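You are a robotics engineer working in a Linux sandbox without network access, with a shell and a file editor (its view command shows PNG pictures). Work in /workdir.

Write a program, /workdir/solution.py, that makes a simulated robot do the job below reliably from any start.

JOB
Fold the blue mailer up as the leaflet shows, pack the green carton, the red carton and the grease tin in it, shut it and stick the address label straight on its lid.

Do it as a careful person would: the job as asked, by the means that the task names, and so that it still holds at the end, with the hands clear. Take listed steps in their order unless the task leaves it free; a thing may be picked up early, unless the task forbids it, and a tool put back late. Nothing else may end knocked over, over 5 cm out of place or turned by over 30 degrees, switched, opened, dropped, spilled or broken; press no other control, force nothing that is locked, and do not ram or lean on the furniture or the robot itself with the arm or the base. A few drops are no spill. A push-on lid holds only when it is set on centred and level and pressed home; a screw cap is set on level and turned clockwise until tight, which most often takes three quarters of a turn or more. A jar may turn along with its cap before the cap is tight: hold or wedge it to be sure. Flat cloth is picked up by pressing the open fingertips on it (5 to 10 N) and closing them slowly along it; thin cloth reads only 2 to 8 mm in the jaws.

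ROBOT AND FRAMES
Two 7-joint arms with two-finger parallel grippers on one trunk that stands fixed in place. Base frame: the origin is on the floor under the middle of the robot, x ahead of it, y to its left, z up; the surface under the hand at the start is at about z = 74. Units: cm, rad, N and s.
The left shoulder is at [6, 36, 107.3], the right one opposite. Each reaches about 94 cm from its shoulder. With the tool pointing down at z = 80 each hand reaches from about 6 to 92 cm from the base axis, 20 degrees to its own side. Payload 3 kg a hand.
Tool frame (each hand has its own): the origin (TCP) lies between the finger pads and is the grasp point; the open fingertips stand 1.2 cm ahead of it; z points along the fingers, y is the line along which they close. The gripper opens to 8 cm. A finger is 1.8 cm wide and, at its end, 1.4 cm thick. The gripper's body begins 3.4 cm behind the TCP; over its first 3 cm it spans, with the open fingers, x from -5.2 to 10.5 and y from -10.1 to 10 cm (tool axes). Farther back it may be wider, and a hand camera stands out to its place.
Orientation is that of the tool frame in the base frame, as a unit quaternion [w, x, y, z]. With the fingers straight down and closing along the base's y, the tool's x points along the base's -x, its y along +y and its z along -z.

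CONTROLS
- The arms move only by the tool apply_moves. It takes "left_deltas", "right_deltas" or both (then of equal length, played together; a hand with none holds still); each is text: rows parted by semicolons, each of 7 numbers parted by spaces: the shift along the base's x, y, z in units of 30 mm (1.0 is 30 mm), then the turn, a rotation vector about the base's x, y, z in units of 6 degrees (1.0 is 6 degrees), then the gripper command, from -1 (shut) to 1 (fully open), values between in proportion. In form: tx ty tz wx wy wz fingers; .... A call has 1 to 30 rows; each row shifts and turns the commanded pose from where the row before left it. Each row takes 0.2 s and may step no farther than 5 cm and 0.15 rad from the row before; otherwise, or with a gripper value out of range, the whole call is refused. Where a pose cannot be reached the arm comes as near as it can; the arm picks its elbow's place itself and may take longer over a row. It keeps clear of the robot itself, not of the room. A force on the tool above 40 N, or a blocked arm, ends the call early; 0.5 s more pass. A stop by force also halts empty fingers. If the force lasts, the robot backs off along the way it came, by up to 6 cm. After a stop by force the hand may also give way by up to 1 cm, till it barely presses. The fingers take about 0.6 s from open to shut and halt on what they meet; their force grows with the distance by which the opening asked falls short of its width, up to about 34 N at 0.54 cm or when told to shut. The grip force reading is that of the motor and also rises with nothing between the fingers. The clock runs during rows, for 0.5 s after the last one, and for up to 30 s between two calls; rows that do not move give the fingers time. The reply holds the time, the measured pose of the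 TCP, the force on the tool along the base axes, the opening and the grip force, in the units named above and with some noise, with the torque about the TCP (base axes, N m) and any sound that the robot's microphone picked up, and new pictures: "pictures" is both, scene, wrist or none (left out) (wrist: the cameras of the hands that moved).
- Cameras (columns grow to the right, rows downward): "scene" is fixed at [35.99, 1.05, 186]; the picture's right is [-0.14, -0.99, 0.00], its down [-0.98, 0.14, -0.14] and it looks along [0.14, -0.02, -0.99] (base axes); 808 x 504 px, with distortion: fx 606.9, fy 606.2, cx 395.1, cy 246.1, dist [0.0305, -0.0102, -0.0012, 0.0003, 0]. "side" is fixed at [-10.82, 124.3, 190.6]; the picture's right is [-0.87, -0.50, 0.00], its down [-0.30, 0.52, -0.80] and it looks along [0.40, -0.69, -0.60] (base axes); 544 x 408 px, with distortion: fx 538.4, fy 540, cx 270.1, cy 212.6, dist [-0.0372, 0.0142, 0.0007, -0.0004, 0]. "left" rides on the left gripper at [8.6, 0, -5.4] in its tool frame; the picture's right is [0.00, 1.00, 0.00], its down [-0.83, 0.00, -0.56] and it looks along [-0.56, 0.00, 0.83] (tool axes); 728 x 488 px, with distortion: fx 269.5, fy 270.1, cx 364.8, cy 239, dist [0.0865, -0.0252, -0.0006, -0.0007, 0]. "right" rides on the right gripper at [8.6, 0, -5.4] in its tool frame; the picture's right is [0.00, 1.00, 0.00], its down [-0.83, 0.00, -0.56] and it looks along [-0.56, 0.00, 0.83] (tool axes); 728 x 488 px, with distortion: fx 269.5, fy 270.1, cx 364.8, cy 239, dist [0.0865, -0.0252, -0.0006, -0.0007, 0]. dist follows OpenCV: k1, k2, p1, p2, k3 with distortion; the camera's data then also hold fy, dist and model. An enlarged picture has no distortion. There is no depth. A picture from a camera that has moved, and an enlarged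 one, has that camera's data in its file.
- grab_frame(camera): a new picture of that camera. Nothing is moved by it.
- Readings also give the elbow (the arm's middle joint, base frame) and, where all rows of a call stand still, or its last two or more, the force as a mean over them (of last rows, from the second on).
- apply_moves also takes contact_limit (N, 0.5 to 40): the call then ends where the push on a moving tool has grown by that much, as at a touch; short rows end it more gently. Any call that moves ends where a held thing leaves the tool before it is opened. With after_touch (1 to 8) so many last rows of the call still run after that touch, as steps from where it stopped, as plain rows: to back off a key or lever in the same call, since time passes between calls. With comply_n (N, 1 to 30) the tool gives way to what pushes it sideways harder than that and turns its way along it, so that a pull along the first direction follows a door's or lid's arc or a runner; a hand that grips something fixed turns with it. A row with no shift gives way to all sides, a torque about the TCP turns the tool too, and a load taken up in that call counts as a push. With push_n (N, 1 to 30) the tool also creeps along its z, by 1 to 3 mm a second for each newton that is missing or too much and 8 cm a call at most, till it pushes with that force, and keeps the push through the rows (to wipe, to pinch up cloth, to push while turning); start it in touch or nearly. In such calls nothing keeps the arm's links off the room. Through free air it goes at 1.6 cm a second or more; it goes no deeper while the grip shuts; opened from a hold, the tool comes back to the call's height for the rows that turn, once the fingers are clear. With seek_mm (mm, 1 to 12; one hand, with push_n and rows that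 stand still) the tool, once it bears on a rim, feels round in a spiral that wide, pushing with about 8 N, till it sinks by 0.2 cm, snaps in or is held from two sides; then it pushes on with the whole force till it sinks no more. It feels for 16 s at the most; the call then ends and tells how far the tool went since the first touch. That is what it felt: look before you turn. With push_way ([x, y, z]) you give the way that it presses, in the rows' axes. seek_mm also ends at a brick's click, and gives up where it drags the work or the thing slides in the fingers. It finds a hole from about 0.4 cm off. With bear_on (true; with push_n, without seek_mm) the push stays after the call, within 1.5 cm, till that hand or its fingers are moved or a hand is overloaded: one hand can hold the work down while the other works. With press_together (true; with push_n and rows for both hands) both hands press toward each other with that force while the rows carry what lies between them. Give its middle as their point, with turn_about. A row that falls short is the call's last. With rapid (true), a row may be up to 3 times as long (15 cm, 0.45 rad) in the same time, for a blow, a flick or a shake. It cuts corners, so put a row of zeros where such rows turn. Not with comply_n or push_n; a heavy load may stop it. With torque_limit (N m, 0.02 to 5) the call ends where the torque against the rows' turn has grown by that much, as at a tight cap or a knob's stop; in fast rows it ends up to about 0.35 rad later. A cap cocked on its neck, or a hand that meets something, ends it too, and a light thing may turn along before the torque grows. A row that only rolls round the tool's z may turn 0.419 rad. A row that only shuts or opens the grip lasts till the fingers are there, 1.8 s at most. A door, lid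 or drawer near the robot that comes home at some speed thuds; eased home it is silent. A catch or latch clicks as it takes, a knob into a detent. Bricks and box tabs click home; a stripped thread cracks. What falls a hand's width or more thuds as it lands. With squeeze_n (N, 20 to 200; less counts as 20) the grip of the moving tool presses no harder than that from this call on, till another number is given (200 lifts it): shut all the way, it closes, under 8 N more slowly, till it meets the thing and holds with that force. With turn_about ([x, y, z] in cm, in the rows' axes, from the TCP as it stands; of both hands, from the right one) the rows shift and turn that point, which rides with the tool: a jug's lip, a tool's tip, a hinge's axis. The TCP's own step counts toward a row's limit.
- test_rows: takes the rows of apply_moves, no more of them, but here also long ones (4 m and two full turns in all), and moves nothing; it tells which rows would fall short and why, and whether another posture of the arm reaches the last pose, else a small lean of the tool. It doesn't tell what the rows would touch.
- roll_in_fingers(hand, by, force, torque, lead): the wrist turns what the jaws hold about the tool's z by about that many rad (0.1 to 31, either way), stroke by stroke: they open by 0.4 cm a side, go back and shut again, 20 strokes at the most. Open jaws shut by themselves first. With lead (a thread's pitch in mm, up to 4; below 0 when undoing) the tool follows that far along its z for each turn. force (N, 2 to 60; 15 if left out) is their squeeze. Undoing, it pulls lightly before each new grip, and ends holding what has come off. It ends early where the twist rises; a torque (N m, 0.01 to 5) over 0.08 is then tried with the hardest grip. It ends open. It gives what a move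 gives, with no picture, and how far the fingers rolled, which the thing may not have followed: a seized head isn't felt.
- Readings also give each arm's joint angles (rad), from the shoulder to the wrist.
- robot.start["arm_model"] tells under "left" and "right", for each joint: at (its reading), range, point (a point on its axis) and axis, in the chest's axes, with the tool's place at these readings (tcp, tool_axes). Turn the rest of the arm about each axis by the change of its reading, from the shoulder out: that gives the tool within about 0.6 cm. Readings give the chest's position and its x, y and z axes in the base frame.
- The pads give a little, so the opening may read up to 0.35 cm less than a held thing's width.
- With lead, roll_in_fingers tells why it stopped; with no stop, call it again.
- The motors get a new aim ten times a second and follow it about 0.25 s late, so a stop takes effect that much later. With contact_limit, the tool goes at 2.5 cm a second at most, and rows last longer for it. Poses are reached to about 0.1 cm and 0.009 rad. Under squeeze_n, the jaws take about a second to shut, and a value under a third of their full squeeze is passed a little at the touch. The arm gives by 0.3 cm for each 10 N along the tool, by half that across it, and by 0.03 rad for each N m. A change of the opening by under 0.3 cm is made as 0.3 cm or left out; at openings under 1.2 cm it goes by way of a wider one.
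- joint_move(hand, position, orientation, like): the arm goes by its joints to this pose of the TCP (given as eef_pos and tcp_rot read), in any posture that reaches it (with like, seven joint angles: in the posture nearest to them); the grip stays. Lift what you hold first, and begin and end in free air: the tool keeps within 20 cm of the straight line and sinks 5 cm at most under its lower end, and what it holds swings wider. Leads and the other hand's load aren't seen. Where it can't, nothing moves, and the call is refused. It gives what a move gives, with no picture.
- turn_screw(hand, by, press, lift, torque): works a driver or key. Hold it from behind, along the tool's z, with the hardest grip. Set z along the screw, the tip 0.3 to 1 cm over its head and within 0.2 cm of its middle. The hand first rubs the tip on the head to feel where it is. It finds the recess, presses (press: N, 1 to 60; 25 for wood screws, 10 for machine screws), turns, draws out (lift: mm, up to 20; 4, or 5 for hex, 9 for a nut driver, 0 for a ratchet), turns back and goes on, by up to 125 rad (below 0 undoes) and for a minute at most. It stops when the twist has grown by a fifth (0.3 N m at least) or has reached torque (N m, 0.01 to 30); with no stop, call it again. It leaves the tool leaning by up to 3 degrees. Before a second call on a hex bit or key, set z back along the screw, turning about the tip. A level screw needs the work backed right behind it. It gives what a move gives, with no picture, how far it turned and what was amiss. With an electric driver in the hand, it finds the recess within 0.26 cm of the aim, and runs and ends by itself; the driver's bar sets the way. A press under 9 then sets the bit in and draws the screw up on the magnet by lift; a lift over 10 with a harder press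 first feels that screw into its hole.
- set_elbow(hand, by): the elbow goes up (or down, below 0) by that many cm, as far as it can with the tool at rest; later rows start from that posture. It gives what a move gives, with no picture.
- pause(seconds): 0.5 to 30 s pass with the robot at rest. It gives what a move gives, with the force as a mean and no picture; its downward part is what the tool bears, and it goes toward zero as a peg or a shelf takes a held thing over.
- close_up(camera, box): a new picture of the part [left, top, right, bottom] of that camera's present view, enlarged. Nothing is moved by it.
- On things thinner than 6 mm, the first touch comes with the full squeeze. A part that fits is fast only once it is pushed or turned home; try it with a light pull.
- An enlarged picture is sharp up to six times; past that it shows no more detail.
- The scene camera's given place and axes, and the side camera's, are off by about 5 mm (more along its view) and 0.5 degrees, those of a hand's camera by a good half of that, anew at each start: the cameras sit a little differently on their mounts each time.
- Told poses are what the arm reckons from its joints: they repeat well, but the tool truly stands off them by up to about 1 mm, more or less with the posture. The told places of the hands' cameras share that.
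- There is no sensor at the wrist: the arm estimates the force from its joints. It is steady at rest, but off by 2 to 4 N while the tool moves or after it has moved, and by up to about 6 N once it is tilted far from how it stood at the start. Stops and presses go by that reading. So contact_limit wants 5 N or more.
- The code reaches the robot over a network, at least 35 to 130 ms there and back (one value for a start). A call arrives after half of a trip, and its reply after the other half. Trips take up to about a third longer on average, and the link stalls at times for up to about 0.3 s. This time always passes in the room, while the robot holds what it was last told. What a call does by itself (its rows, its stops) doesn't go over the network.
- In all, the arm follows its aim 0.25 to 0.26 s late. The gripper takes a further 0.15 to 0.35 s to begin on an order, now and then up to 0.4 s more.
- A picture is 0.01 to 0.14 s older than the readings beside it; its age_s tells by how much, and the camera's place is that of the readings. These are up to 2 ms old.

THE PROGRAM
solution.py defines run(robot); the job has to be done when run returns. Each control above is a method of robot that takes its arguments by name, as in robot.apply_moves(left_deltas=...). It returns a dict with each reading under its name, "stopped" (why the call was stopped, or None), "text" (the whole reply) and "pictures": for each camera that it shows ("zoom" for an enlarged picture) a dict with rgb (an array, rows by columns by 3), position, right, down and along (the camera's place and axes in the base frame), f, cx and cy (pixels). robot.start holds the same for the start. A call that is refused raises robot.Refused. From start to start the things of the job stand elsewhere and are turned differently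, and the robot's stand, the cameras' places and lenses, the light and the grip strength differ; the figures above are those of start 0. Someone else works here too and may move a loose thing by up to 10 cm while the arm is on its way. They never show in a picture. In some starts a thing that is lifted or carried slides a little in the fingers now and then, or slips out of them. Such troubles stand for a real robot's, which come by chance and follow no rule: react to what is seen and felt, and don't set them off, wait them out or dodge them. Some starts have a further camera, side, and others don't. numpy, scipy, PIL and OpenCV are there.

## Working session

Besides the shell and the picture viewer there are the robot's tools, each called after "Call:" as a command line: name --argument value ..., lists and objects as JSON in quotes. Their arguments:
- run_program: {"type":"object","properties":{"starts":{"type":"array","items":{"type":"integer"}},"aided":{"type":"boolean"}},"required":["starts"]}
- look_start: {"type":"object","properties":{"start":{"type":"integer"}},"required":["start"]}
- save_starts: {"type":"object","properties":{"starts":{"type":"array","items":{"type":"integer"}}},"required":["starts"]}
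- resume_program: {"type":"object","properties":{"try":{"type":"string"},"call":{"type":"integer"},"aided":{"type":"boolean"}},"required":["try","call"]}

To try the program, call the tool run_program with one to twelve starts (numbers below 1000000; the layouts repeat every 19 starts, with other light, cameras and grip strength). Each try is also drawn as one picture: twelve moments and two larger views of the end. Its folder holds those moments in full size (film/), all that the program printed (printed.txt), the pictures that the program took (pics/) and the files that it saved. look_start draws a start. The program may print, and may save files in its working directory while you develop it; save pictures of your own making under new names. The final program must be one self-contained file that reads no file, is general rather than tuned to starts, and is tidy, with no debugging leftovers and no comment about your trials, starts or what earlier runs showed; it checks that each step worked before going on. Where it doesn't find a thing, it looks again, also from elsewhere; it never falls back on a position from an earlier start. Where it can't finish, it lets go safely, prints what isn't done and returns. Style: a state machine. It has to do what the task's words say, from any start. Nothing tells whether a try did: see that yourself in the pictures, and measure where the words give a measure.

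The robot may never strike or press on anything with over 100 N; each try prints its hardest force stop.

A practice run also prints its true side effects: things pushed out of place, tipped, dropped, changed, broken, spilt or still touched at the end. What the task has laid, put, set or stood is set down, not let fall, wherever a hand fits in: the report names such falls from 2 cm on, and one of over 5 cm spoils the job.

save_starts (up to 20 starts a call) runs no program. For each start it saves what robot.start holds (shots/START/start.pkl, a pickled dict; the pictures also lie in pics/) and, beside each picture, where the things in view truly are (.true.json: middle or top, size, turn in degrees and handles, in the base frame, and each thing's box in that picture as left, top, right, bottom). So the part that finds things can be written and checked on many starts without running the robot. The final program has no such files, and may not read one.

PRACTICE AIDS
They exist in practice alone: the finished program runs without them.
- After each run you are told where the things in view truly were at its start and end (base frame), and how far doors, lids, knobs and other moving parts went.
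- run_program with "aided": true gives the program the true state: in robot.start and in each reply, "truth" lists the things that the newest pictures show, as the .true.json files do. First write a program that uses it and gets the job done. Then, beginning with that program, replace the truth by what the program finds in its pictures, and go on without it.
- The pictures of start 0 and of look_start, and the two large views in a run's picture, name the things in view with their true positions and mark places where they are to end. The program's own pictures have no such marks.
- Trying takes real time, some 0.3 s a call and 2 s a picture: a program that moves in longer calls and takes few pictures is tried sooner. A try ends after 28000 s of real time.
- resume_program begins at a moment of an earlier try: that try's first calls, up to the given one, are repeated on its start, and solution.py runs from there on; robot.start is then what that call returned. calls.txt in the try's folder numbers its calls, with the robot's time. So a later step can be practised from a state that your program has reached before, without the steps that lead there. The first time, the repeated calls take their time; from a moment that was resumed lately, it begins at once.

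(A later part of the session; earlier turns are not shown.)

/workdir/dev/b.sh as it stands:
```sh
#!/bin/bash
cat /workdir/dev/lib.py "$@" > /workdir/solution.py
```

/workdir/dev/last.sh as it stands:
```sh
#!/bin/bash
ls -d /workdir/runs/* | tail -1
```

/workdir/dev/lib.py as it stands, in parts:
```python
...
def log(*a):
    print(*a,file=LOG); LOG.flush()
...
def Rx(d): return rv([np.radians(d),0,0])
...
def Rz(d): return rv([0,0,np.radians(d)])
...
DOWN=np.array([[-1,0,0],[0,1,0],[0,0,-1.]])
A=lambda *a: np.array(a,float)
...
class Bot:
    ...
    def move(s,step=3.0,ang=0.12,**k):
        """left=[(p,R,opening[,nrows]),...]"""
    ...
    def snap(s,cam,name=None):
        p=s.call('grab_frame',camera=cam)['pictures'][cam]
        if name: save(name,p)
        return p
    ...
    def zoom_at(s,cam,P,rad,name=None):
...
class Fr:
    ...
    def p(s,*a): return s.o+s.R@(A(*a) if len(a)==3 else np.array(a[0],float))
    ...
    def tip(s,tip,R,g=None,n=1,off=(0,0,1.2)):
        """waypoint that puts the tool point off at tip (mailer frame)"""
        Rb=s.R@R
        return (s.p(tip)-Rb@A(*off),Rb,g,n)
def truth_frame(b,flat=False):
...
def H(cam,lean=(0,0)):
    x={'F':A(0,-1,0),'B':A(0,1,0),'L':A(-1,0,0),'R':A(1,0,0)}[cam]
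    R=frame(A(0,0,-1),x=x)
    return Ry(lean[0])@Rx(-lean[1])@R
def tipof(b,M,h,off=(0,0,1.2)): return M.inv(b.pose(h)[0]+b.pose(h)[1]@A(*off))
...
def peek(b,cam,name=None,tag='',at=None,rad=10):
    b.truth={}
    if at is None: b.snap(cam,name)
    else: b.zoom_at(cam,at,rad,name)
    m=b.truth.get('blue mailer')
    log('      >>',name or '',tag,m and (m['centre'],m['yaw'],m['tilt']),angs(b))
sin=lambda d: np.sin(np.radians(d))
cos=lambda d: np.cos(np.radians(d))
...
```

```bash
cd /workdir; cat dev/geo1.py | head -40; cat shots/8/pics/000_scene.json; cat runs/002_start0/a_zoom.json; python3 -c "
import pickle
s=pickle.load(open('shots/8/start.pkl','rb'))
print(s.keys()); print({k:(v if k!='rgb' else v.shape) for k,v in s['pictures']['scene'].items()})
import json
print(s['arm_model'])
print(s['text'][:1500])
"
```

```text
import json,glob,numpy as np
from collections import defaultdict
acc=defaultdict(lambda: defaultdict(list))
for i in range(19):
    th={}
    for f in glob.glob(f'shots/{i}/pics/*.true.json'):
        for t in json.load(open(f))['things']: th[t['name']]=t
    m=th['blue mailer']
    ax=None
    a=np.radians(m['yaw'])
    u=np.array([np.cos(a),np.sin(a),0]); v=np.array([-np.sin(a),np.cos(a),0]); R=np.array([u,v,[0,0,1]])
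    c=np.array(m['centre']); c[2]=74
    for n,t in th.items():
        if 'mailer' in n:
            for k in ['centre','pivot','top']:
                if k in t: acc[n][k].append(R@(np.array(t[k])-c))
            if 'handles' in t: acc[n]['h'].append(R@(np.array(t['handles'][0])-c))
            if 'axis' in t: acc[n]['axis'].append(R@np.array(t['axis'])); acc[n]['so'].append(t['shut_open']+[t['now']])
for n in sorted(acc):
    print(n, len(acc[n]['centre']), {k:np.round(np.mean(v,0),2).tolist() for k,v in acc[n].items() if len(v)})
{"position": [46.53, 11.29, 190.02], "right": [0.1498, -0.9887, 0.0], "down": [-0.9752, -0.1478, -0.1645], "along": [0.1627, 0.0247, -0.9864], "f": 586.3, "cx": 395.1, "cy": 246.1, "fy": 585.6, "dist": [0.0305, -0.0102, -0.0012, 0.0003, 0], "model": "radial", "age_s": 0.062}{"position": [35.99, 1.05, 186.0], "right": [-0.1378, -0.9905, 0.0], "down": [-0.9803, 0.1364, -0.143], "along": [0.1416, -0.0197, -0.9897], "f": 1060.9, "cx": 465.1, "cy": 237.5, "age_s": 0.029}dict_keys(['stopped', 'text', 'clock', 'left_eef_pos', 'left_tcp_rot', 'left_force', 'left_torque', 'left_opening', 'left_grip_force', 'left_joint angles', 'left_elbow', 'right_eef_pos', 'right_tcp_rot', 'right_force', 'right_torque', 'right_opening', 'right_grip_force', 'right_joint angles', 'right_elbow', 'chest position', 'chest axes', 'pictures', 'arm_model'])
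{'position': array([ 46.53,  11.29, 190.02]), 'right': array([ 0.1498, -0.9887,  0.    ]), 'down': array([-0.9752, -0.1478, -0.1645]), 'along': array([ 0.1627,  0.0247, -0.9864]), 'f': 586.3, 'cx': 395.1, 'cy': 246.1, 'fy': 585.6, 'dist': array([ 0.0305, -0.0102, -0.0012,  0.0003,  0.    ]), 'model': 'radial', 'age_s': 0.062, 'rgb': (504, 808, 3)}
{'left': {'at': [-0.00524, -0.31206, 0.07016, 2.62079, 0.02845, 0.83252, 0.04206], 'range': [[-2.86234, 2.86234], [-1.72788, 1.72788], [-2.86234, 2.86234], [0.10472, 3.03687], [-2.86234, 2.86234], [-0.57596, 3.12414], [-3.64774, 2.07694]], 'point': [[6.0, 36.0, 0.0], [6.0, 36.0, 0.0], [-3.7, 35.95, 30.07], [4.13, 35.41, 32.6], [38.04, 33.75, 12.85], [38.04, 33.75, 12.85], [46.83, 33.38, 2.15]], 'axis': [[0.0, 0.0, -1.0], [-0.0052, 1.0, 0.0], [0.307, 0.0016, -0.9517], [0.0615, 0.9979, 0.0215], [-0.7389, 0.031, 0.6731], [0.0424, 0.9991, 0.0005], [0.0001, -0.0005, 1.0]], 'slides': [False, False, False, False, False, False, False], 'tcp': [46.83, 33.39, -7.85], 'tool_axes': [[-1.0, 0.0004, 0.0001], [0.0004, 1.0, 0.0005], [-0.0001, 0.0005, -1.0]]}, 'right': {'at': [0.43738, 0.01134, 0.12898, 2.20226, -0.00332, 0.92677, 0.56688], 'range': [[-2.86234, 2.86234], [-1.72788, 1.72788], [-2.86234, 2.86234], [0.10472, 3.03687], [-2.86234, 2.86234], [-0.57596, 3.12414], [-3.64774, 2.07694]], 'point': [[6.0, -36.0, 0.0], [6.0, -36.0, 0.0], [6.32, -35.85, 31.6], [13.28, -31.42, 31.51], [43.39, -12.26, 15.1], [43.39, -12.26, 15.1], [50.82, -7.53, 4.41]], 'axis': [[0.0, 0.0, 1.0], [-0.4235, 0.9059, 0.0], [0.0102, 0.0048, 0.9999], [-0.5365, 0.8439, 0.0014], [0.6752, 0.4302, -0.5992], [-0.5382, 0.8428, -0.0013], [0.002, -0.0002, -1.0]], 'slides': [False, False, False, False, False, False, False], 'tcp': [50.84, -7.53, -5.59], 'tool_axes': [[-1.0,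 -0.0014, -0.002], [-0.0014, 1.0, -0.0002], [0.002, -0.0002, -1.0]]}}
clock: 0.0
left_eef_pos: [46.84, 33.38, 99.45]
left_tcp_rot: [0.0, 0.0, 1.0, 0.0]
left_force: [0.0, 0.0, 0.0]
left_torque: [0.0, 0.0, 0.0]
left_opening: 8.0
left_grip_force: 0.1
left_joint angles: [-0.005, -0.312, 0.07, 2.621, 0.028, 0.833, 0.042]
left_elbow: [4.09, 35.39, 139.89]
right_eef_pos: [50.85, -7.55, 101.7]
right_tcp_rot: [0.001, -0.001, 1.0, 0.0]
right_force: [0.0, 0.0, 0.0]
right_torque: [0.0, 0.0, 0.0]
right_opening: 8.0
right_grip_force: 0.1
right_joint angles: [0.438, 0.01, 0.129, 2.203, -0.003, 0.927, 0.567]
right_elbow: [13.3, -31.4, 138.8]
chest position: [0.01, 0.01, 107.3]
chest axes: [[1.0, 0.0, 0.0], [0.0, 1.0, 0.0], [0.0, 0.0, 1.0]]
```

```bash
cd /workdir; cat > dev/vis.py <<'EOF'
import numpy as np, cv2, json, pickle
def load(path):
    c=json.load(open(path+'.json')); c={k:(np.array(v) if isinstance(v,list) else v) for k,v in c.items()}
    c['rgb']=cv2.imread(path+'.png')[:,:,::-1].copy(); return c
def project(c,P):
    d=np.asarray(P,float)-c['position']; z=d@c['along']; x=d@c['right']/z; y=d@c['down']/z
    if c.get('dist') is not None:
        k1,k2,p1,p2,k3=c['dist']; r=x*x+y*y; g=1+r*(k1+r*(k2+r*k3))
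        x,y=x*g+2*p1*x*y+p2*(r+2*x*x), y*g+p1*(r+2*y*y)+2*p2*x*y
    return np.stack([c['cx']+c['f']*x,c['cy']+c.get('fy',c['f'])*y],-1)
def rect(c,o,eu,ev,ur,vr,res):
    u=np.arange(ur[0],ur[1],res); v=np.arange(vr[1],vr[0],-res)
    P=np.array(o)+u[None,:,None]*np.array(eu)+v[:,None,None]*np.array(ev)
    m=project(c,P).astype(np.float32)
    return cv2.remap(c['rgb'],m[...,0],m[...,1],cv2.INTER_CUBIC)
EOF
python3 - <<'EOF'
import sys; sys.path.insert(0,'dev')
from vis import *
ims=[]
for i in range(19):
    c=load(f'shots/{i}/pics/000_scene')
    im=rect(c,(0,0,74),(0,-1,0),(1,0,0),(-60,60),(0,100),.32).copy()
    for x in range(0,100,20): cv2.line(im,(0,int((100-x)/.32)),(375,int((100-x)/.32)),(255,255,0),1)
    cv2.line(im,(187,0),(187,320),(255,255,0),1)
    cv2.putText(im,str(i),(5,20),0,.7,(255,0,0),2)
    ims.append(im)
ims.append(ims[0]*0)
cv2.imwrite('v/m1.png',np.vstack([np.hstack(ims[r*5:r*5+5]) for r in range(4)])[:,:,::-1])
EOF
```

```text
(no output)
```

View /workdir/v/m1.png

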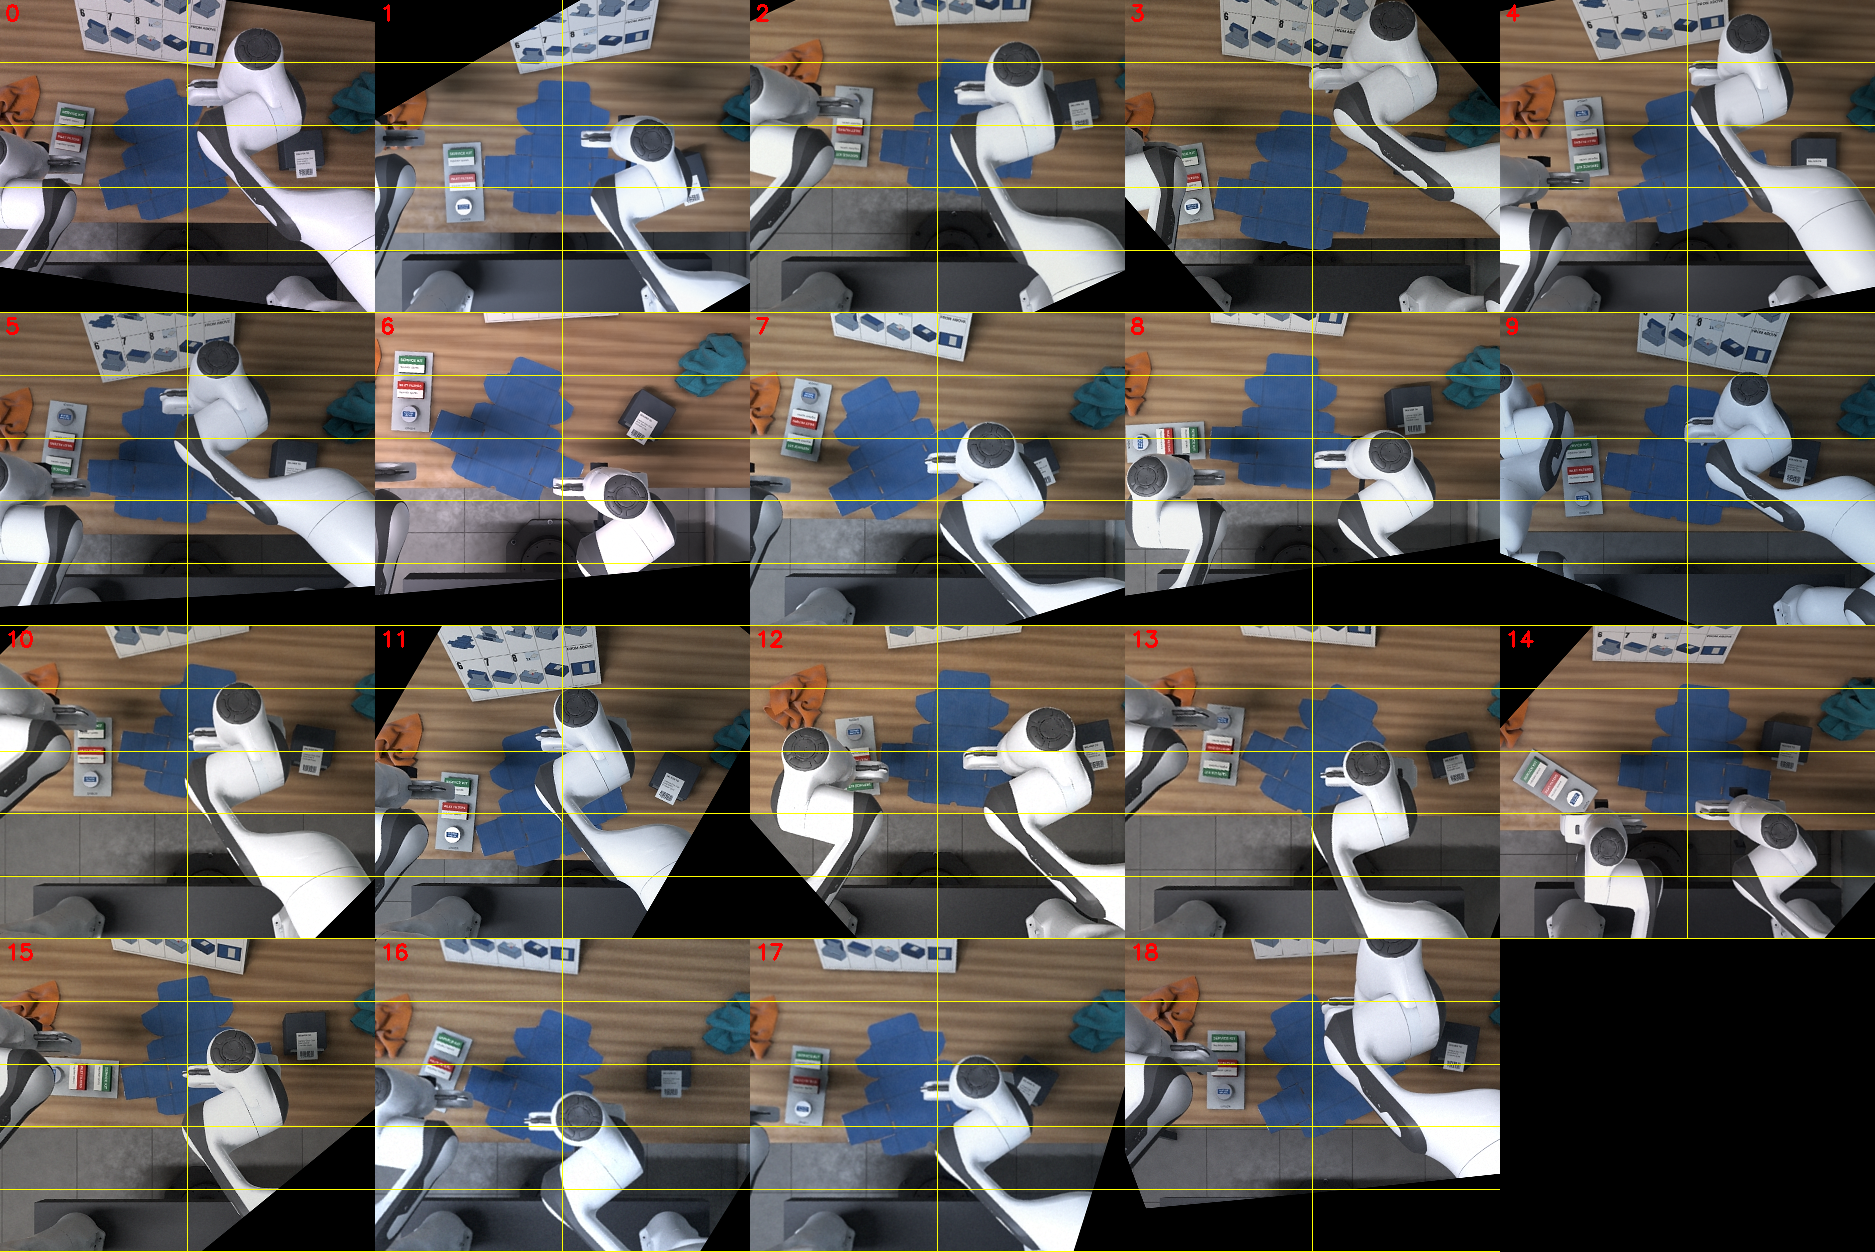

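```bash
cd /workdir; cat > dev/e11.py <<'EOF'
def main(b):
    M=truth_frame(b,True)
    b.move(left=(A(35,55,105),DOWN,8),right=(A(35,-55,105),DOWN,8))
    b.snap('scene','s')
    M=truth_frame(b,True)
    log(M.o,M.yaw)
    for i,(u,v) in enumerate([(14,-5),(14,8),(8,22),(-14,-5),(0,-6),(-8,22),(-14,8)]):
        b.zoom_at('scene',M.p(u,v,0),10,'z%d'%i)
    b.zoom_at('scene',M.p(0,8,0),24,'all')
EOF
dev/b.sh dev/e11.py
```

```text
(no output)
```

Call:
run_program --starts '[8]' --aided true

```text
start 8: the program ran to its end; ended at 5 s after 10 calls; force stops 0; side effects: none; picture: runs/025_start8/film.png
truly, at the start (base frame, cm): blue mailer middle [56.4, 8.1, 74.1], turned -94.0 degrees; green carton middle [58.7, 38.4, 75.6], turned -177.0 degrees; blue mailer inside top [56.8, 8.0, 74.3], turned -94.0 degrees; red carton middle [58.3, 46.2, 75.6], turned -177.0 degrees; grease tin middle [57.9, 53.8, 75.6], turned -177.0 degrees; address label middle [64.0, -29.9, 81.5], turned -85.0 degrees; blue mailer right wall top middle [55.2, -9.0, 74.1], turned to 0.0 degrees (shut 90.0, open 0.0); blue mailer left inner wall middle [58.0, 28.8, 74.1], turned to 0.0 degrees (shut 90.0, open 0.0); blue mailer right outer wall middle [55.5, -5.2, 74.1], turned to -0.0 degrees (shut 90.0, open 0.0); blue mailer right front ear middle [46.6, -3.2, 74.1], turned to -0.0 degrees (shut 90.0, open 0.0); blue mailer right inner wall middle [54.9, -12.7, 74.1], turned to 0.0 degrees (shut 90.0, open 0.0); blue mailer left front ear middle [48.4, 20.7, 74.1], turned to -0.0 degrees (shut 90.0, open 0.0); blue mailer left wall top middle [57.7, 25.1, 74.1], turned to 0.0 degrees (shut 90.0, open 0.0); blue mailer left outer wall middle [57.4, 21.3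, 74.1], turned to -0.0 degrees (shut 90.0, open 0.0); order board middle [58.3, 46.4, 74.4], turned -177.0 degrees; blue mailer right back ear middle [64.5, -4.6, 74.1], turned to 0.0 degrees (shut 90.0, open 0.0)
truly, at the end (base frame, cm): blue mailer middle [56.4, 8.1, 74.1], turned -94.0 degrees; green carton middle [58.7, 38.4, 75.6], turned -177.0 degrees; blue mailer inside top [56.8, 8.0, 74.3], turned -94.0 degrees; red carton middle [58.3, 46.2, 75.6], turned -177.0 degrees; grease tin middle [57.9, 53.8, 75.6], turned -177.0 degrees; address label middle [64.0, -29.9, 81.5], turned -85.0 degrees; order board middle [58.3, 46.4, 74.4], turned -177.0 degrees
truly, parts that move: blue mailer right wall top turns from 90 (shut) to 0 (open) degrees: 0 at the start, 0 to 0 on the way, 0 at the end; blue mailer left inner wall turns from 90 (shut) to 0 (open) degrees: 0 at the start, 0 to 0 on the way, 0 at the end; blue mailer right outer wall turns from 90 (shut) to 0 (open) degrees: -0 at the start, -0 to -0 on the way, -0 at the end; blue mailer right front ear turns from 90 (shut) to 0 (open) degrees: -0 at the start, -0 to -0 on the way, -0 at the end; blue mailer right inner wall turns from 90 (shut) to 0 (open) degrees: 0 at the start, 0 to 0 on the way, 0 at the end; blue mailer left front ear turns from 90 (shut) to 0 (open) degrees: -0 at the start, -0 to -0 on the way, -0 at the end; blue mailer left wall top turns from 90 (shut) to 0 (open) degrees: 0 at the start, 0 to 0 on the way, 0 at the end; blue mailer left outer wall turns from 90 (shut) to 0 (open) degrees: -0 at the start, -0 to -0 on the way, -0 at the end
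```

```bash
cd /workdir; D=$(dev/last.sh); cat $D/log.txt; python3 - $D <<'EOF'
import sys,re; sys.path.insert(0,'dev')
from vis import *
D=sys.argv[1]
n=[float(x) for x in re.findall(r'-?\d+\.?\d*',open(D+'/log.txt').read().split('\n')[1])]
o=np.array([n[0],n[1],74.3]); a=np.radians(n[3]); eu=np.array([np.cos(a),np.sin(a),0]); ev=np.array([-np.sin(a),np.cos(a),0])
res=.03
acc=0;W=0
for i in range(7):
    c=load(f'{D}/z{i}')
    im=rect(c,o,eu,ev,(-27,27),(-15,32),res).astype(float)
    c['rgb']=np.zeros_like(c['rgb']); c['rgb'][4:-4,4:-4]=1
    w=rect(c,o,eu,ev,(-27,27),(-15,32),res).astype(float)
    acc=acc+im*w;W=W+w
im=(acc/np.maximum(W,1)).astype(np.uint8)
cv2.imwrite('v/blank.png',im[:,:,::-1])
im=np.clip(im*1.4,0,255).astype(np.uint8)
for u in range(-26,27,2):
    x=int(round((u+27)/res)); cv2.putText(im,str(u),(x-8,14),0,.5,(255,255,0),1)
    for v in range(-14,32,2):
        y=int(round((32-v)/res)); cv2.circle(im,(x,y),1,(255,255,0),-1)
        if u==-26: cv2.putText(im,str(v),(2,y+4),0,.5,(255,255,0),1)
cv2.imwrite('v/m1.png',im[:,:,::-1])
EOF
```

```text
#1 t=4.0 | l err [-0.12  0.04  0.06] 0.000 F [0.8, -0.5, -1.5] o 8.00 g 0.1 | r err [-0.01 -0.02 -0.06] 0.003 F [0.5, 1.4, -0.1] o 8.00 g 0.0 
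[56.45  8.08 74.  ] -94.23506868953689
```

View /workdir/v/m1.png

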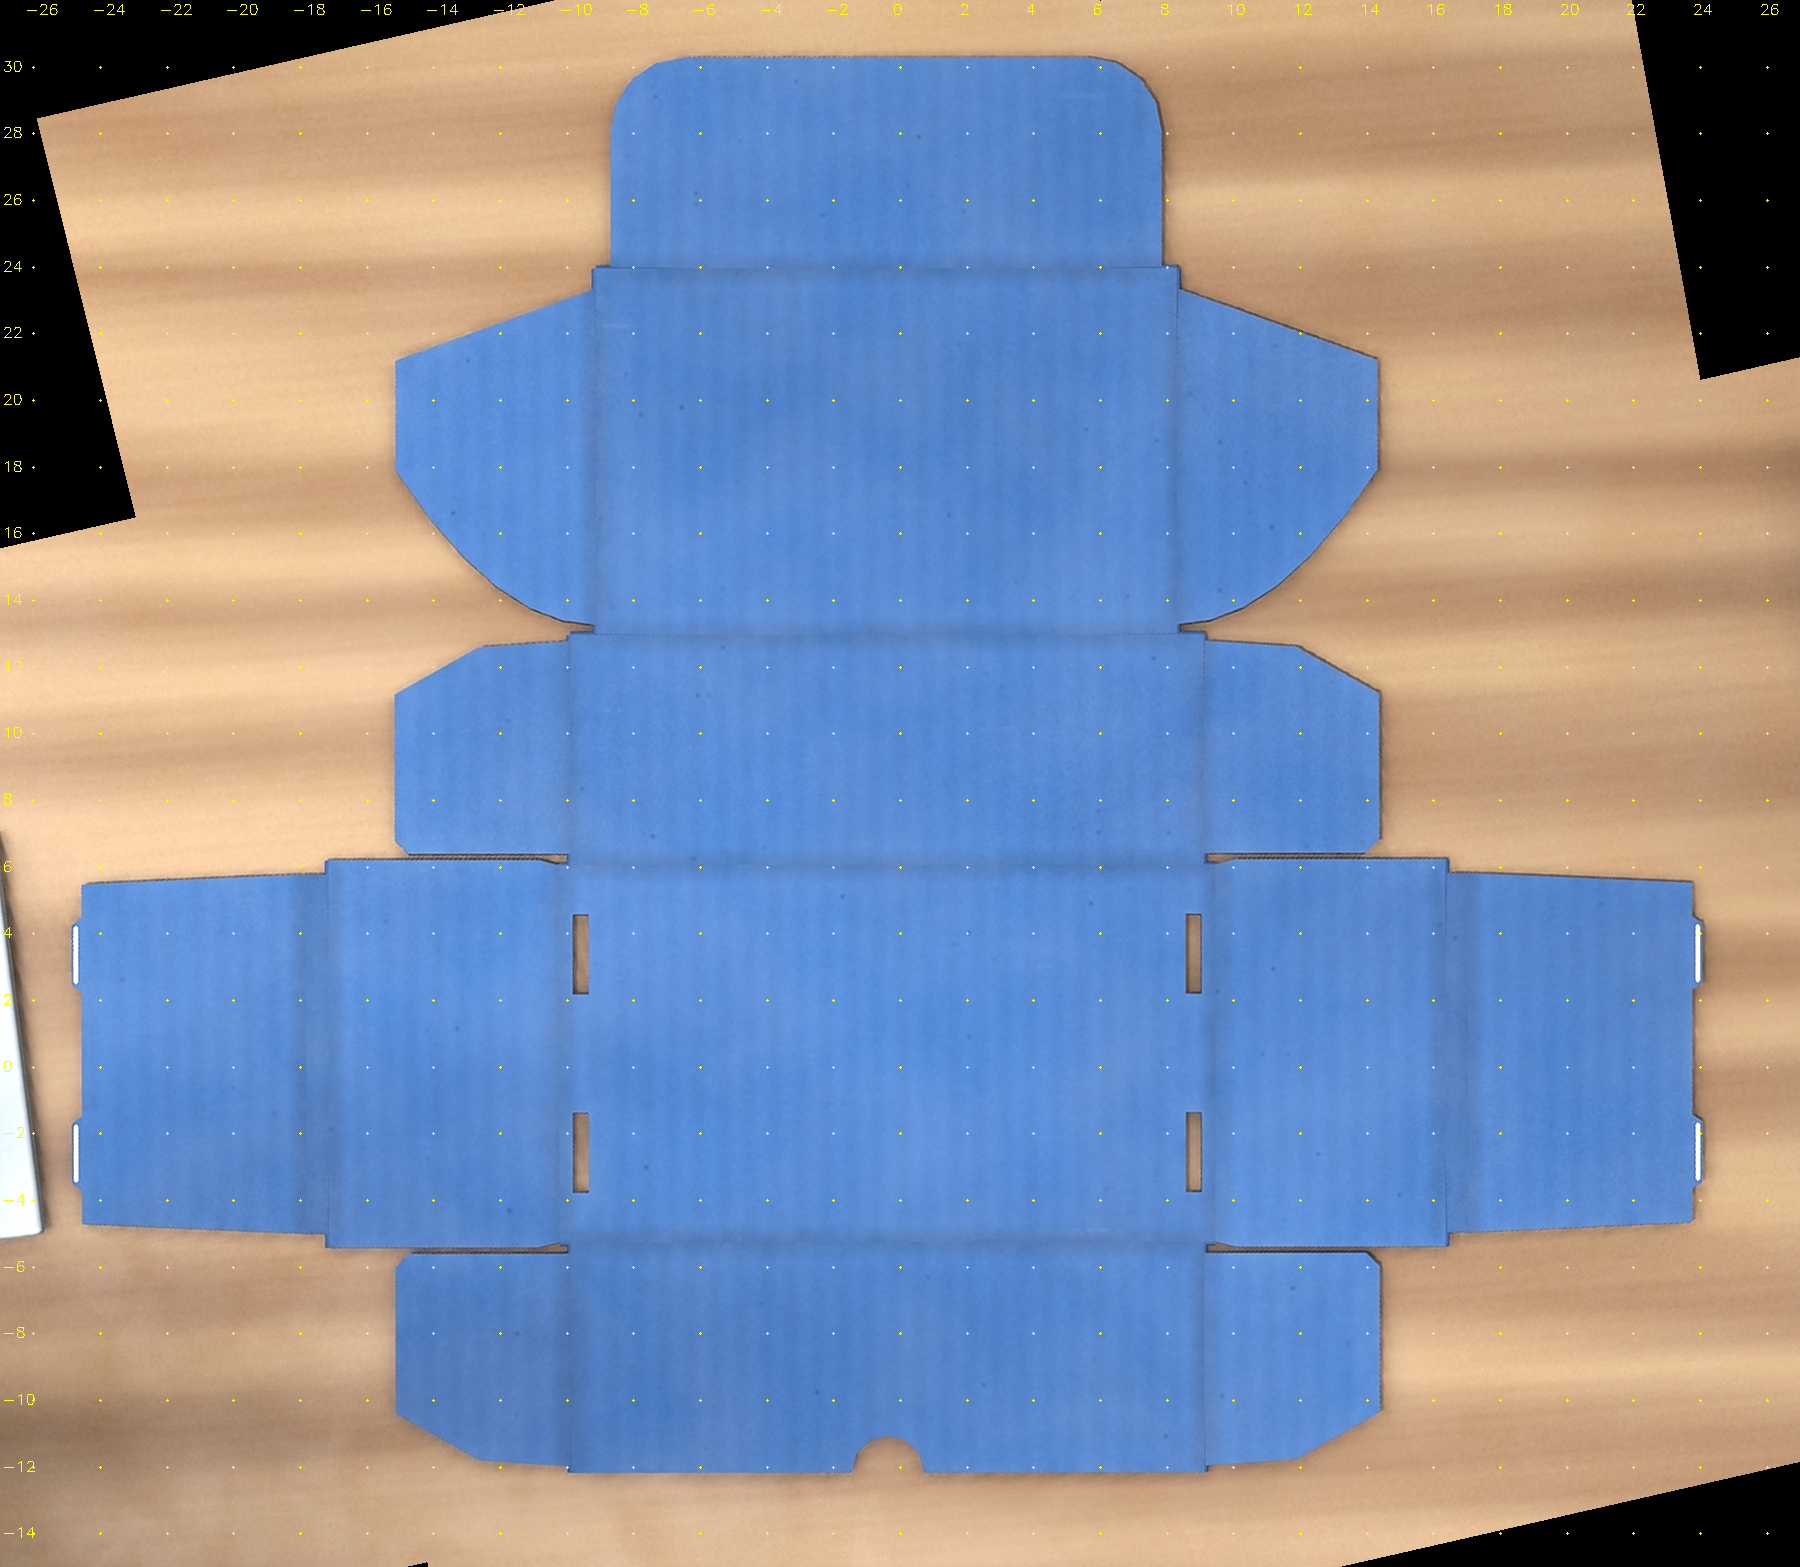

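```bash
cd /workdir; cat > dev/e12.py <<'EOF'
def down(f,z0,zend): # slow approach
    n=int(np.ceil((z0+.4-zend)/.05))
    return [f(z0+3),f(z0+.9),f(z0+.4,3),f(z0+.4,1),f(zend,n)]
def main(b):
    M=truth_frame(b,True)
    b.strict=False
    # a: right side, closed outer face
    hold=lambda z,n=1: M.tip((-3,0,z),H('F'),8,n,(0,0,1.28))
    b.move(left=hold(10),right=M.tip((25,0,10),H('F'),0))
    b.move(left=down(hold,.33,-.25))
    R=H('F'); sgn=np.sign((R@A(0,1,0))[0])
    f=lambda u,z,n=1: M.tip((u,0,z),R,0,n,(0,-sgn*1.45,1.28))
    b.move(right=down(lambda z,n=1:f(25,z,n),0,-.08))
    b.move(right=[f(24.2,-.08,4),f(23.85,-.08,4)])
    log(tipof(b,M,'right',(0,-sgn*1.45,1.28)))
    for t,c in ((2,.35),(5,.4),(10,.5),(20,.6),(35,.8)):
        b.move(right=f(9.83+(14.33-c)*cos(t),-.08+(14.33-c)*sin(t),5))
        peek(b,'right','a%d'%t if t in (5,20) else None)
    b.move(right=[f(26,6,5),f(26,12)])
    peek(b,'right',None,'rest')
    M=truth_frame(b)
    # b: tuck edge, pad
    R=H('R',(0,3)); sgn=np.sign((R@A(0,1,0))[1])
    f=lambda v,z,n=1: M.tip((3,v,z+.08),R,8,n,(0,sgn*4,1.28))
    b.move(right=f(31,12))
    b.move(right=down(lambda z,n=1:f(30.7,z,n),0,-.08))
    b.move(right=[f(29.9,-.08,4),f(29.55,-.08,4)])
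    log(tipof(b,M,'right',(0,sgn*4,1.28)))
    for t,c in ((1,.35),(3,.4),(6,.5),(12,.6),(22,.8)):
        b.move(right=f(5.66+(24.22-c)*cos(t),-.08+(24.22-c)*sin(t),5))
        peek(b,'right','b%d'%t if t in (3,12) else None)
    b.move(right=[f(33,9,5),f(33,18)])
    peek(b,'scene',None,'rest')
EOF
dev/b.sh dev/e12.py
```

```text
(no output)
```

Call:
run_program --starts '[8]' --aided true

```text
start 8: the program ran to its end; ended at 37 s after 31 calls; force stops 0; side effects: order box is still touched; picture: runs/026_start8/film.png
truly, at the start (base frame, cm): blue mailer middle [56.4, 8.1, 74.1], turned -94.0 degrees; green carton middle [58.7, 38.4, 75.6], turned -177.0 degrees; blue mailer inside top [56.8, 8.0, 74.3], turned -94.0 degrees; red carton middle [58.3, 46.2, 75.6], turned -177.0 degrees; grease tin middle [57.9, 53.8, 75.6], turned -177.0 degrees; address label middle [64.0, -29.9, 81.5], turned -85.0 degrees; blue mailer right wall top middle [55.2, -9.0, 74.1], turned to 0.0 degrees (shut 90.0, open 0.0); blue mailer left inner wall middle [58.0, 28.8, 74.1], turned to 0.0 degrees (shut 90.0, open 0.0); blue mailer right outer wall middle [55.5, -5.2, 74.1], turned to -0.0 degrees (shut 90.0, open 0.0); blue mailer right front ear middle [46.6, -3.2, 74.1], turned to -0.0 degrees (shut 90.0, open 0.0); blue mailer right inner wall middle [54.9, -12.7, 74.1], turned to 0.0 degrees (shut 90.0, open 0.0); blue mailer left front ear middle [48.4, 20.7, 74.1], turned to -0.0 degrees (shut 90.0, open 0.0); blue mailer left wall top middle [57.7, 25.1, 74.1], turned to 0.0 degrees (shut 90.0, open 0.0); blue mailer left outer wall middle [57.4, 21.3, 74.1], turned to -0.0 degrees (shut 90.0, open 0.0); order board middle [58.3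, 46.4, 74.4], turned -177.0 degrees; blue mailer right back ear middle [64.5, -4.6, 74.1], turned to 0.0 degrees (shut 90.0, open 0.0)
truly, at the end (base frame, cm): blue mailer middle [56.5, 8.1, 74.1], turned -94.0 degrees; green carton middle [58.7, 38.4, 75.6], turned -177.0 degrees; blue mailer inside top [56.9, 8.0, 74.3], turned -94.0 degrees; red carton middle [58.3, 46.2, 75.6], turned -177.0 degrees; grease tin middle [57.9, 53.8, 75.6], turned -177.0 degrees; address label middle [64.0, -29.9, 81.5], turned -85.0 degrees; blue mailer front wall middle [47.5, 8.8, 74.1], turned to 0.0 degrees (shut 90.0, open 0.0); blue mailer back wall middle [65.6, 7.4, 74.1], turned to 0.0 degrees (shut 90.0, open 0.0); blue mailer left outer wall middle [57.5, 21.3, 74.2], turned to 0.0 degrees (shut 90.0, open 0.0); blue mailer left front ear middle [48.5, 20.7, 74.2], turned to 0.0 degrees (shut 90.0, open 0.0); blue mailer left back ear middle [66.3, 19.4, 74.1], turned to 0.0 degrees (shut 90.0, open 0.0); blue mailer right lid wing middle [73.6, -4.5, 74.2], turned to 0.0 degrees (shut 90.0, open 0.0); blue mailer left wall top middle [57.8, 25.1, 74.2], turned to -0.0 degrees (shut 90.0, open 0.0); blue mailer lid middle [74.5, 6.7, 74.2], turned to -0.0 degrees (shut 90.0, open 0.0); blue mailer tuck flap middle [83.0, 6.1, 74.2], turned to 0.0 degrees (shut 90.0, open 0.0); blue mailer right outer wall middle [55.5, -5.2, 74.2], turned to 1.6 degrees (shut 90.0, open 0.0)
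truly, parts that move: blue mailer right wall top turns from 90 (shut) to 0 (open) degrees: 0 at the start, 0 to 20.8 on the way, 3.6 at the end; blue mailer left inner wall turns from 90 (shut) to 0 (open) degrees: 0 at the start, 0 to 0 on the way, 0 at the end; blue mailer right outer wall turns from 90 (shut) to 0 (open) degrees: -0 at the start, -0 to 16.9 on the way, 1.6 at the end; blue mailer right front ear turns from 90 (shut) to 0 (open) degrees: -0 at the start, -0 to -0 on the way, 0 at the end; blue mailer right inner wall turns from 90 (shut) to 0 (open) degrees: 0 at the start, -1.2 to 14.3 on the way, -1.2 at the end; blue mailer left front ear turns from 90 (shut) to 0 (open) degrees: -0 at the start, -0 to -0 on the way, 0 at the end; blue mailer left wall top turns from 90 (shut) to 0 (open) degrees: 0 at the start, 0 to 0 on the way, -0 at the end; blue mailer left outer wall turns from 90 (shut) to 0 (open) degrees: -0 at the start, -0 to -0 on the way, 0 at the end
```

```bash
cd /workdir; cat $(dev/last.sh)/log.txt
```

```text
#1 t=3.4 | l err [-0.01  0.09  0.01] 0.002 F [1.1, -0.4, -1.2] o 8.00 g 0.2 | r err [0.01 0.09 0.02] 0.006 F [-0.8, -0.7, -0.3] o 0.00 g 30.8 
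#2 t=9.5 | l err [-0.08  0.08  0.49] 0.002 F [-3.3, 2.9, 11.4] o 8.00 g 0.0 
#3 t=14.5 | r err [0.02 0.07 0.04] 0.006 F [-2.3, -0.1, 1.5] o 0.00 g 30.6 
#4 t=16.6 | r err [ 0.02 -0.06  0.02] 0.003 F [-0.8, -3.7, 3.8] o 0.00 g 31.0 
[23.9   0.02 -0.06]
#5 t=18.2 | r err [ 0.01 -0.1  -0.11] 0.007 F [-2.1, -3.6, -0.7] o 0.00 g 32.1 
      >>   ([56.5, 8.1, 74.1], -94.0, 0) Ro=1.2
#7 t=20.0 | r err [-0.01 -0.11 -0.06] 0.004 F [0.2, -4.2, -0.7] o 0.00 g 31.1 
      >> a5  ([56.5, 8.1, 74.1], -94.0, 0) Ro=2.6 Ri=1.9 Rt=2.2
#9 t=21.6 | r err [-0.01 -0.12 -0.11] 0.004 F [-1.2, -4.7, -0.2] o 0.00 g 30.6 
      >>   ([56.5, 8.1, 74.1], -94.0, 0) Ro=3.4 Ri=5.8 Rt=6.1
#11 t=23.3 | r err [-0.01 -0.08 -0.06] 0.004 F [1.2, -3.7, 0.4] o 0.00 g 30.8 
      >> a20  ([56.5, 8.1, 74.1], -94.0, 0) Ro=7.7 Ri=11.8 Rt=12.3
#13 t=24.9 | r err [-0.02 -0.06 -0.02] 0.004 F [0.2, -2.3, -0.1] o 0.00 g 31.5 
      >>   ([56.5, 8.1, 74.1], -94.0, 0) Ro=16.9 Ri=14.3 Rt=20.8
#15 t=27.0 | r err [-0.03 -0.   -0.02] 0.003 F [0.0, -0.1, -0.7] o 0.00 g 31.4 
      >>  rest ([56.5, 8.1, 74.1], -94.0, 0) Ro=1.6 Ri=-1.2 Rt=3.6
#17 t=30.1 | r err [-5.47 -4.09 -0.15] 0.289 F [-1.1, -0.1, -0.5] o 7.95 g 0.1  right hand out of reach, approached as far as the arm can: row 12 (row 12: the arm is stretched; short by 1.6 cm and 0.07 rad)
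#18 t=30.9 | r err [-5.16 -4.1  11.98] 0.290 F [-1.0, 0.1, -0.2] o 7.95 g 0.1  right hand out of reach, approached as far as the arm can: row 1 (row 1: the arm is stretched; short by 2.7 cm and 0.07 rad)
#19 t=31.7 | r err [-4.03 -4.09 11.67] 0.282 F [-1.0, -0.1, -0.1] o 7.95 g 0.1  right hand out of reach, approached as far as the arm can: row 1 (row 1: the arm is stretched; short by 2.4 cm and 0.052 rad)
[ 8.46 25.67 11.7 ]
#20 t=32.5 | r err [-3.97 -4.09 11.04] 0.272 F [-1.2, 0.7, 0.3] o 7.95 g 0.1  right hand out of reach, approached as far as the arm can: row 1 (row 1: the arm is stretched; short by 2.3 cm and 0.052 rad)
      >>   ([56.5, 8.1, 74.1], -94.0, 0) Ro=1.6
#22 t=33.3 | r err [-3.92 -3.99  9.91] 0.264 F [-0.4, -0.2, -0.1] o 7.95 g 0.1  right hand out of reach, approached as far as the arm can: row 1 (row 1: the arm is stretched; short by 2.1 cm and 0.052 rad)
      >> b3  ([56.5, 8.1, 74.1], -94.0, 0) Ro=1.6
#24 t=34.2 | r err [-3.76 -4.04  8.58] 0.264 F [-0.5, 0.1, 0.6] o 7.95 g 0.0  right hand out of reach, approached as far as the arm can: row 1 (row 1: the arm is stretched; short by 2.0 cm and 0.052 rad)
      >>   ([56.5, 8.1, 74.1], -94.0, 0) Ro=1.6
#26 t=35.0 | r err [-3.31 -3.94  5.99] 0.254 F [-0.3, -0.2, 0.4] o 7.95 g 0.1  right hand out of reach, approached as far as the arm can: row 1 (row 1: the arm is stretched; short by 1.5 cm and 0.052 rad)
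      >> b12  ([56.5, 8.1, 74.1], -94.0, 0) Ro=1.6
#28 t=35.9 | r err [-1.92 -4.05  2.13] 0.257 F [-0.4, -0.4, 0.3] o 7.95 g 0.0  right hand out of reach, approached as far as the arm can: row 1 (row 1: the arm is stretched; short by 0.9 cm and 0.052 rad)
      >>   ([56.5, 8.1, 74.1], -94.0, 0) Ro=1.6
#30 t=36.8 | r err [-7.53 -3.61 -7.25] 0.247 F [-1.0, 0.6, 0.7] o 7.95 g 0.1  right hand out of reach, approached as far as the arm can: row 1 (row 1: the arm is stretched; short by 1.7 cm and 0.052 rad)
      >>  rest ([56.5, 8.1, 74.1], -94.0, 0) Ro=1.6
```

```bash
cd /workdir; cat > dev/e13.py <<'EOF'
def down(f,z0,zend): # slow approach
    n=int(np.ceil((z0+.4-zend)/.05))
    return [f(z0+3),f(z0+.9),f(z0+.4,3),f(z0+.4,1),f(zend,n)]
def main(b):
    M=truth_frame(b,True)
    RH=H('B',(0,22))
    hold=lambda z,n=1,v=3.0: M.tip((-1.0,v,z),RH,8,n,(0.85,0,1.28))
    b.move(right=M.tip((14,-18,12),H('R'),0),left=M.tip((-14,6,12),H('L'),8))
    b.move(left=hold(10))
    b.move(left=down(hold,.15,-.3))
    R=H('R'); sgn=np.sign((R@A(0,1,0))[1])
    f=lambda v,z,n=1: M.tip((2.6,v,z),R,0,n,(0,sgn*1.45,1.28))
    b.move(right=down(lambda z,n=1:f(-13.4,z,n),0,-.08))
    b.move(right=[f(-12.6,-.08,4),f(-12.15,-.08,6)])
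    log(tipof(b,M,'right',(0,sgn*1.45,1.28)))
    for t,c in ((3,.45),(7,.5),(12,.5),(20,.5),(30,.5),(40,.5),(50,.5)):
        b.move(right=f(-5.66-(6.9-c)*cos(t),-.08+(6.9-c)*sin(t),4))
        peek(b,'left','a%d'%t if t in (7,30) else None)
    b.move(right=[f(-15,5,5),f(-15,12)])
    peek(b,'left',None,'rest')
    b.move(left=[hold(3,2),hold(10)])
    M=truth_frame(b)
    hold=lambda z,n=1: M.tip((4,0.5,z),H('F'),8,n,(0,0,1.28))
    b.move(right=M.tip((20,0,15),H('R'),0))
    b.move(left=M.tip((-14,24,15),H('L'),0))
    hold=lambda z,n=1: M.tip((-4,2.5,z),H('F'),8,n,(0,0,1.28))
    b.move(right=hold(12)); b.move(right=down(hold,.33,-.25))
    R=Rz(19.5)@H('L'); sgn=-np.sign((R@A(0,1,0))[1]); nrm=Rz(19.5)@A(0,1,0)
    P=A(-11,22.12,0)
    f=lambda c,t,n=1,z=0: M.tip(A(0,5.66,-.08+z)+Rx(t)@(P-c*nrm-A(0,5.66,0)),R,0,n,(0,sgn*1.45,1.28))
    b.move(left=down(lambda z,n=1:f(-.8,0,n,z+.08),0,-.08))
    b.move(left=[f(0,0,4),f(.35,0,5)])
    for t,c in ((2,.35),(5,.4),(10,.45),(20,.5),(30,.5),(40,.5)):
        b.move(left=f(c,t,5))
        peek(b,'scene','b%d'%t if t in (5,30) else None)
    b.move(left=[f(-4,30,5)])
    peek(b,'scene',None,'rest')
EOF
dev/b.sh dev/e13.py
```

```text
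(no output)
```

Call:
run_program --starts '[8]' --aided true

```text
start 8: the program ran to its end; ended at 43 s after 26 calls; force stops 0; side effects: none; picture: runs/027_start8/film.png
truly, at the start (base frame, cm): blue mailer middle [56.4, 8.1, 74.1], turned -94.0 degrees; green carton middle [58.7, 38.4, 75.6], turned -177.0 degrees; blue mailer inside top [56.8, 8.0, 74.3], turned -94.0 degrees; red carton middle [58.3, 46.2, 75.6], turned -177.0 degrees; grease tin middle [57.9, 53.8, 75.6], turned -177.0 degrees; address label middle [64.0, -29.9, 81.5], turned -85.0 degrees; blue mailer right wall top middle [55.2, -9.0, 74.1], turned to 0.0 degrees (shut 90.0, open 0.0); blue mailer left inner wall middle [58.0, 28.8, 74.1], turned to 0.0 degrees (shut 90.0, open 0.0); blue mailer right outer wall middle [55.5, -5.2, 74.1], turned to -0.0 degrees (shut 90.0, open 0.0); blue mailer right front ear middle [46.6, -3.2, 74.1], turned to -0.0 degrees (shut 90.0, open 0.0); blue mailer right inner wall middle [54.9, -12.7, 74.1], turned to 0.0 degrees (shut 90.0, open 0.0); blue mailer left front ear middle [48.4, 20.7, 74.1], turned to -0.0 degrees (shut 90.0, open 0.0); blue mailer left wall top middle [57.7, 25.1, 74.1], turned to 0.0 degrees (shut 90.0, open 0.0); blue mailer left outer wall middle [57.4, 21.3, 74.1], turned to -0.0 degrees (shut 90.0, open 0.0); order board middle [58.3, 46.4, 74.4], turned -177.0 degrees; blue mailer right back ear middle [64.5, -4.6, 74.1], turned to 0.0 degrees (shut 90.0, open 0.0)
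truly, at the end (base frame, cm): blue mailer middle [56.6, 8.0, 74.2], turned -94.0 degrees; green carton middle [58.7, 38.4, 75.6], turned -177.0 degrees; blue mailer inside top [57.0, 8.0, 74.3], turned -94.0 degrees; red carton middle [58.3, 46.2, 75.6], turned -177.0 degrees; grease tin middle [57.9, 53.8, 75.6], turned -177.0 degrees; address label middle [64.0, -29.9, 81.5], turned -85.0 degrees; blue mailer back wall middle [65.7, 7.4, 74.2], turned to 0.0 degrees (shut 90.0, open 0.0); blue mailer left outer wall middle [57.6, 21.3, 74.2], turned to 0.0 degrees (shut 90.0, open 0.0); blue mailer left back ear middle [66.5, 19.3, 74.2], turned to 0.0 degrees (shut 90.0, open 0.0); blue mailer left lid wing middle [75.4, 17.9, 74.2], turned to 0.0 degrees (shut 90.0, open 0.0); blue mailer front wall middle [47.6, 8.7, 74.2], turned to 0.0 degrees (shut 90.0, open 0.0); blue mailer left wall top middle [57.9, 25.1, 74.2], turned to -0.0 degrees (shut 90.0, open 0.0); blue mailer left front ear middle [48.6, 20.6, 74.2], turned to 0.0 degrees (shut 90.0, open 0.0); blue mailer lid middle [74.6, 6.7, 74.2], turned to -0.0 degrees (shut 90.0, open 0.0); blue mailer right back ear middle [64.7, -4.6, 74.2], turned to 0.0 degrees (shut 90.0, open 0.0); blue mailer right outer wall middle [55.7, -5.3, 74.2], turned to 0.0 degrees (shut 90.0, open 0.0)
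truly, parts that move: blue mailer right wall top turns from 90 (shut) to 0 (open) degrees: 0 at the start, 0 to 0 on the way, -0 at the end; blue mailer left inner wall turns from 90 (shut) to 0 (open) degrees: 0 at the start, 0 to 0 on the way, 0 at the end; blue mailer right outer wall turns from 90 (shut) to 0 (open) degrees: -0 at the start, -0 to -0 on the way, 0 at the end; blue mailer right front ear turns from 90 (shut) to 0 (open) degrees: -0 at the start, -0 to -0 on the way, 0 at the end; blue mailer right inner wall turns from 90 (shut) to 0 (open) degrees: 0 at the start, 0 to 0 on the way, -0 at the end; blue mailer left front ear turns from 90 (shut) to 0 (open) degrees: -0 at the start, -0 to -0 on the way, 0 at the end; blue mailer left wall top turns from 90 (shut) to 0 (open) degrees: 0 at the start, 0 to 0 on the way, -0 at the end; blue mailer left outer wall turns from 90 (shut) to 0 (open) degrees: -0 at the start, -0 to -0 on the way, 0 at the end
```

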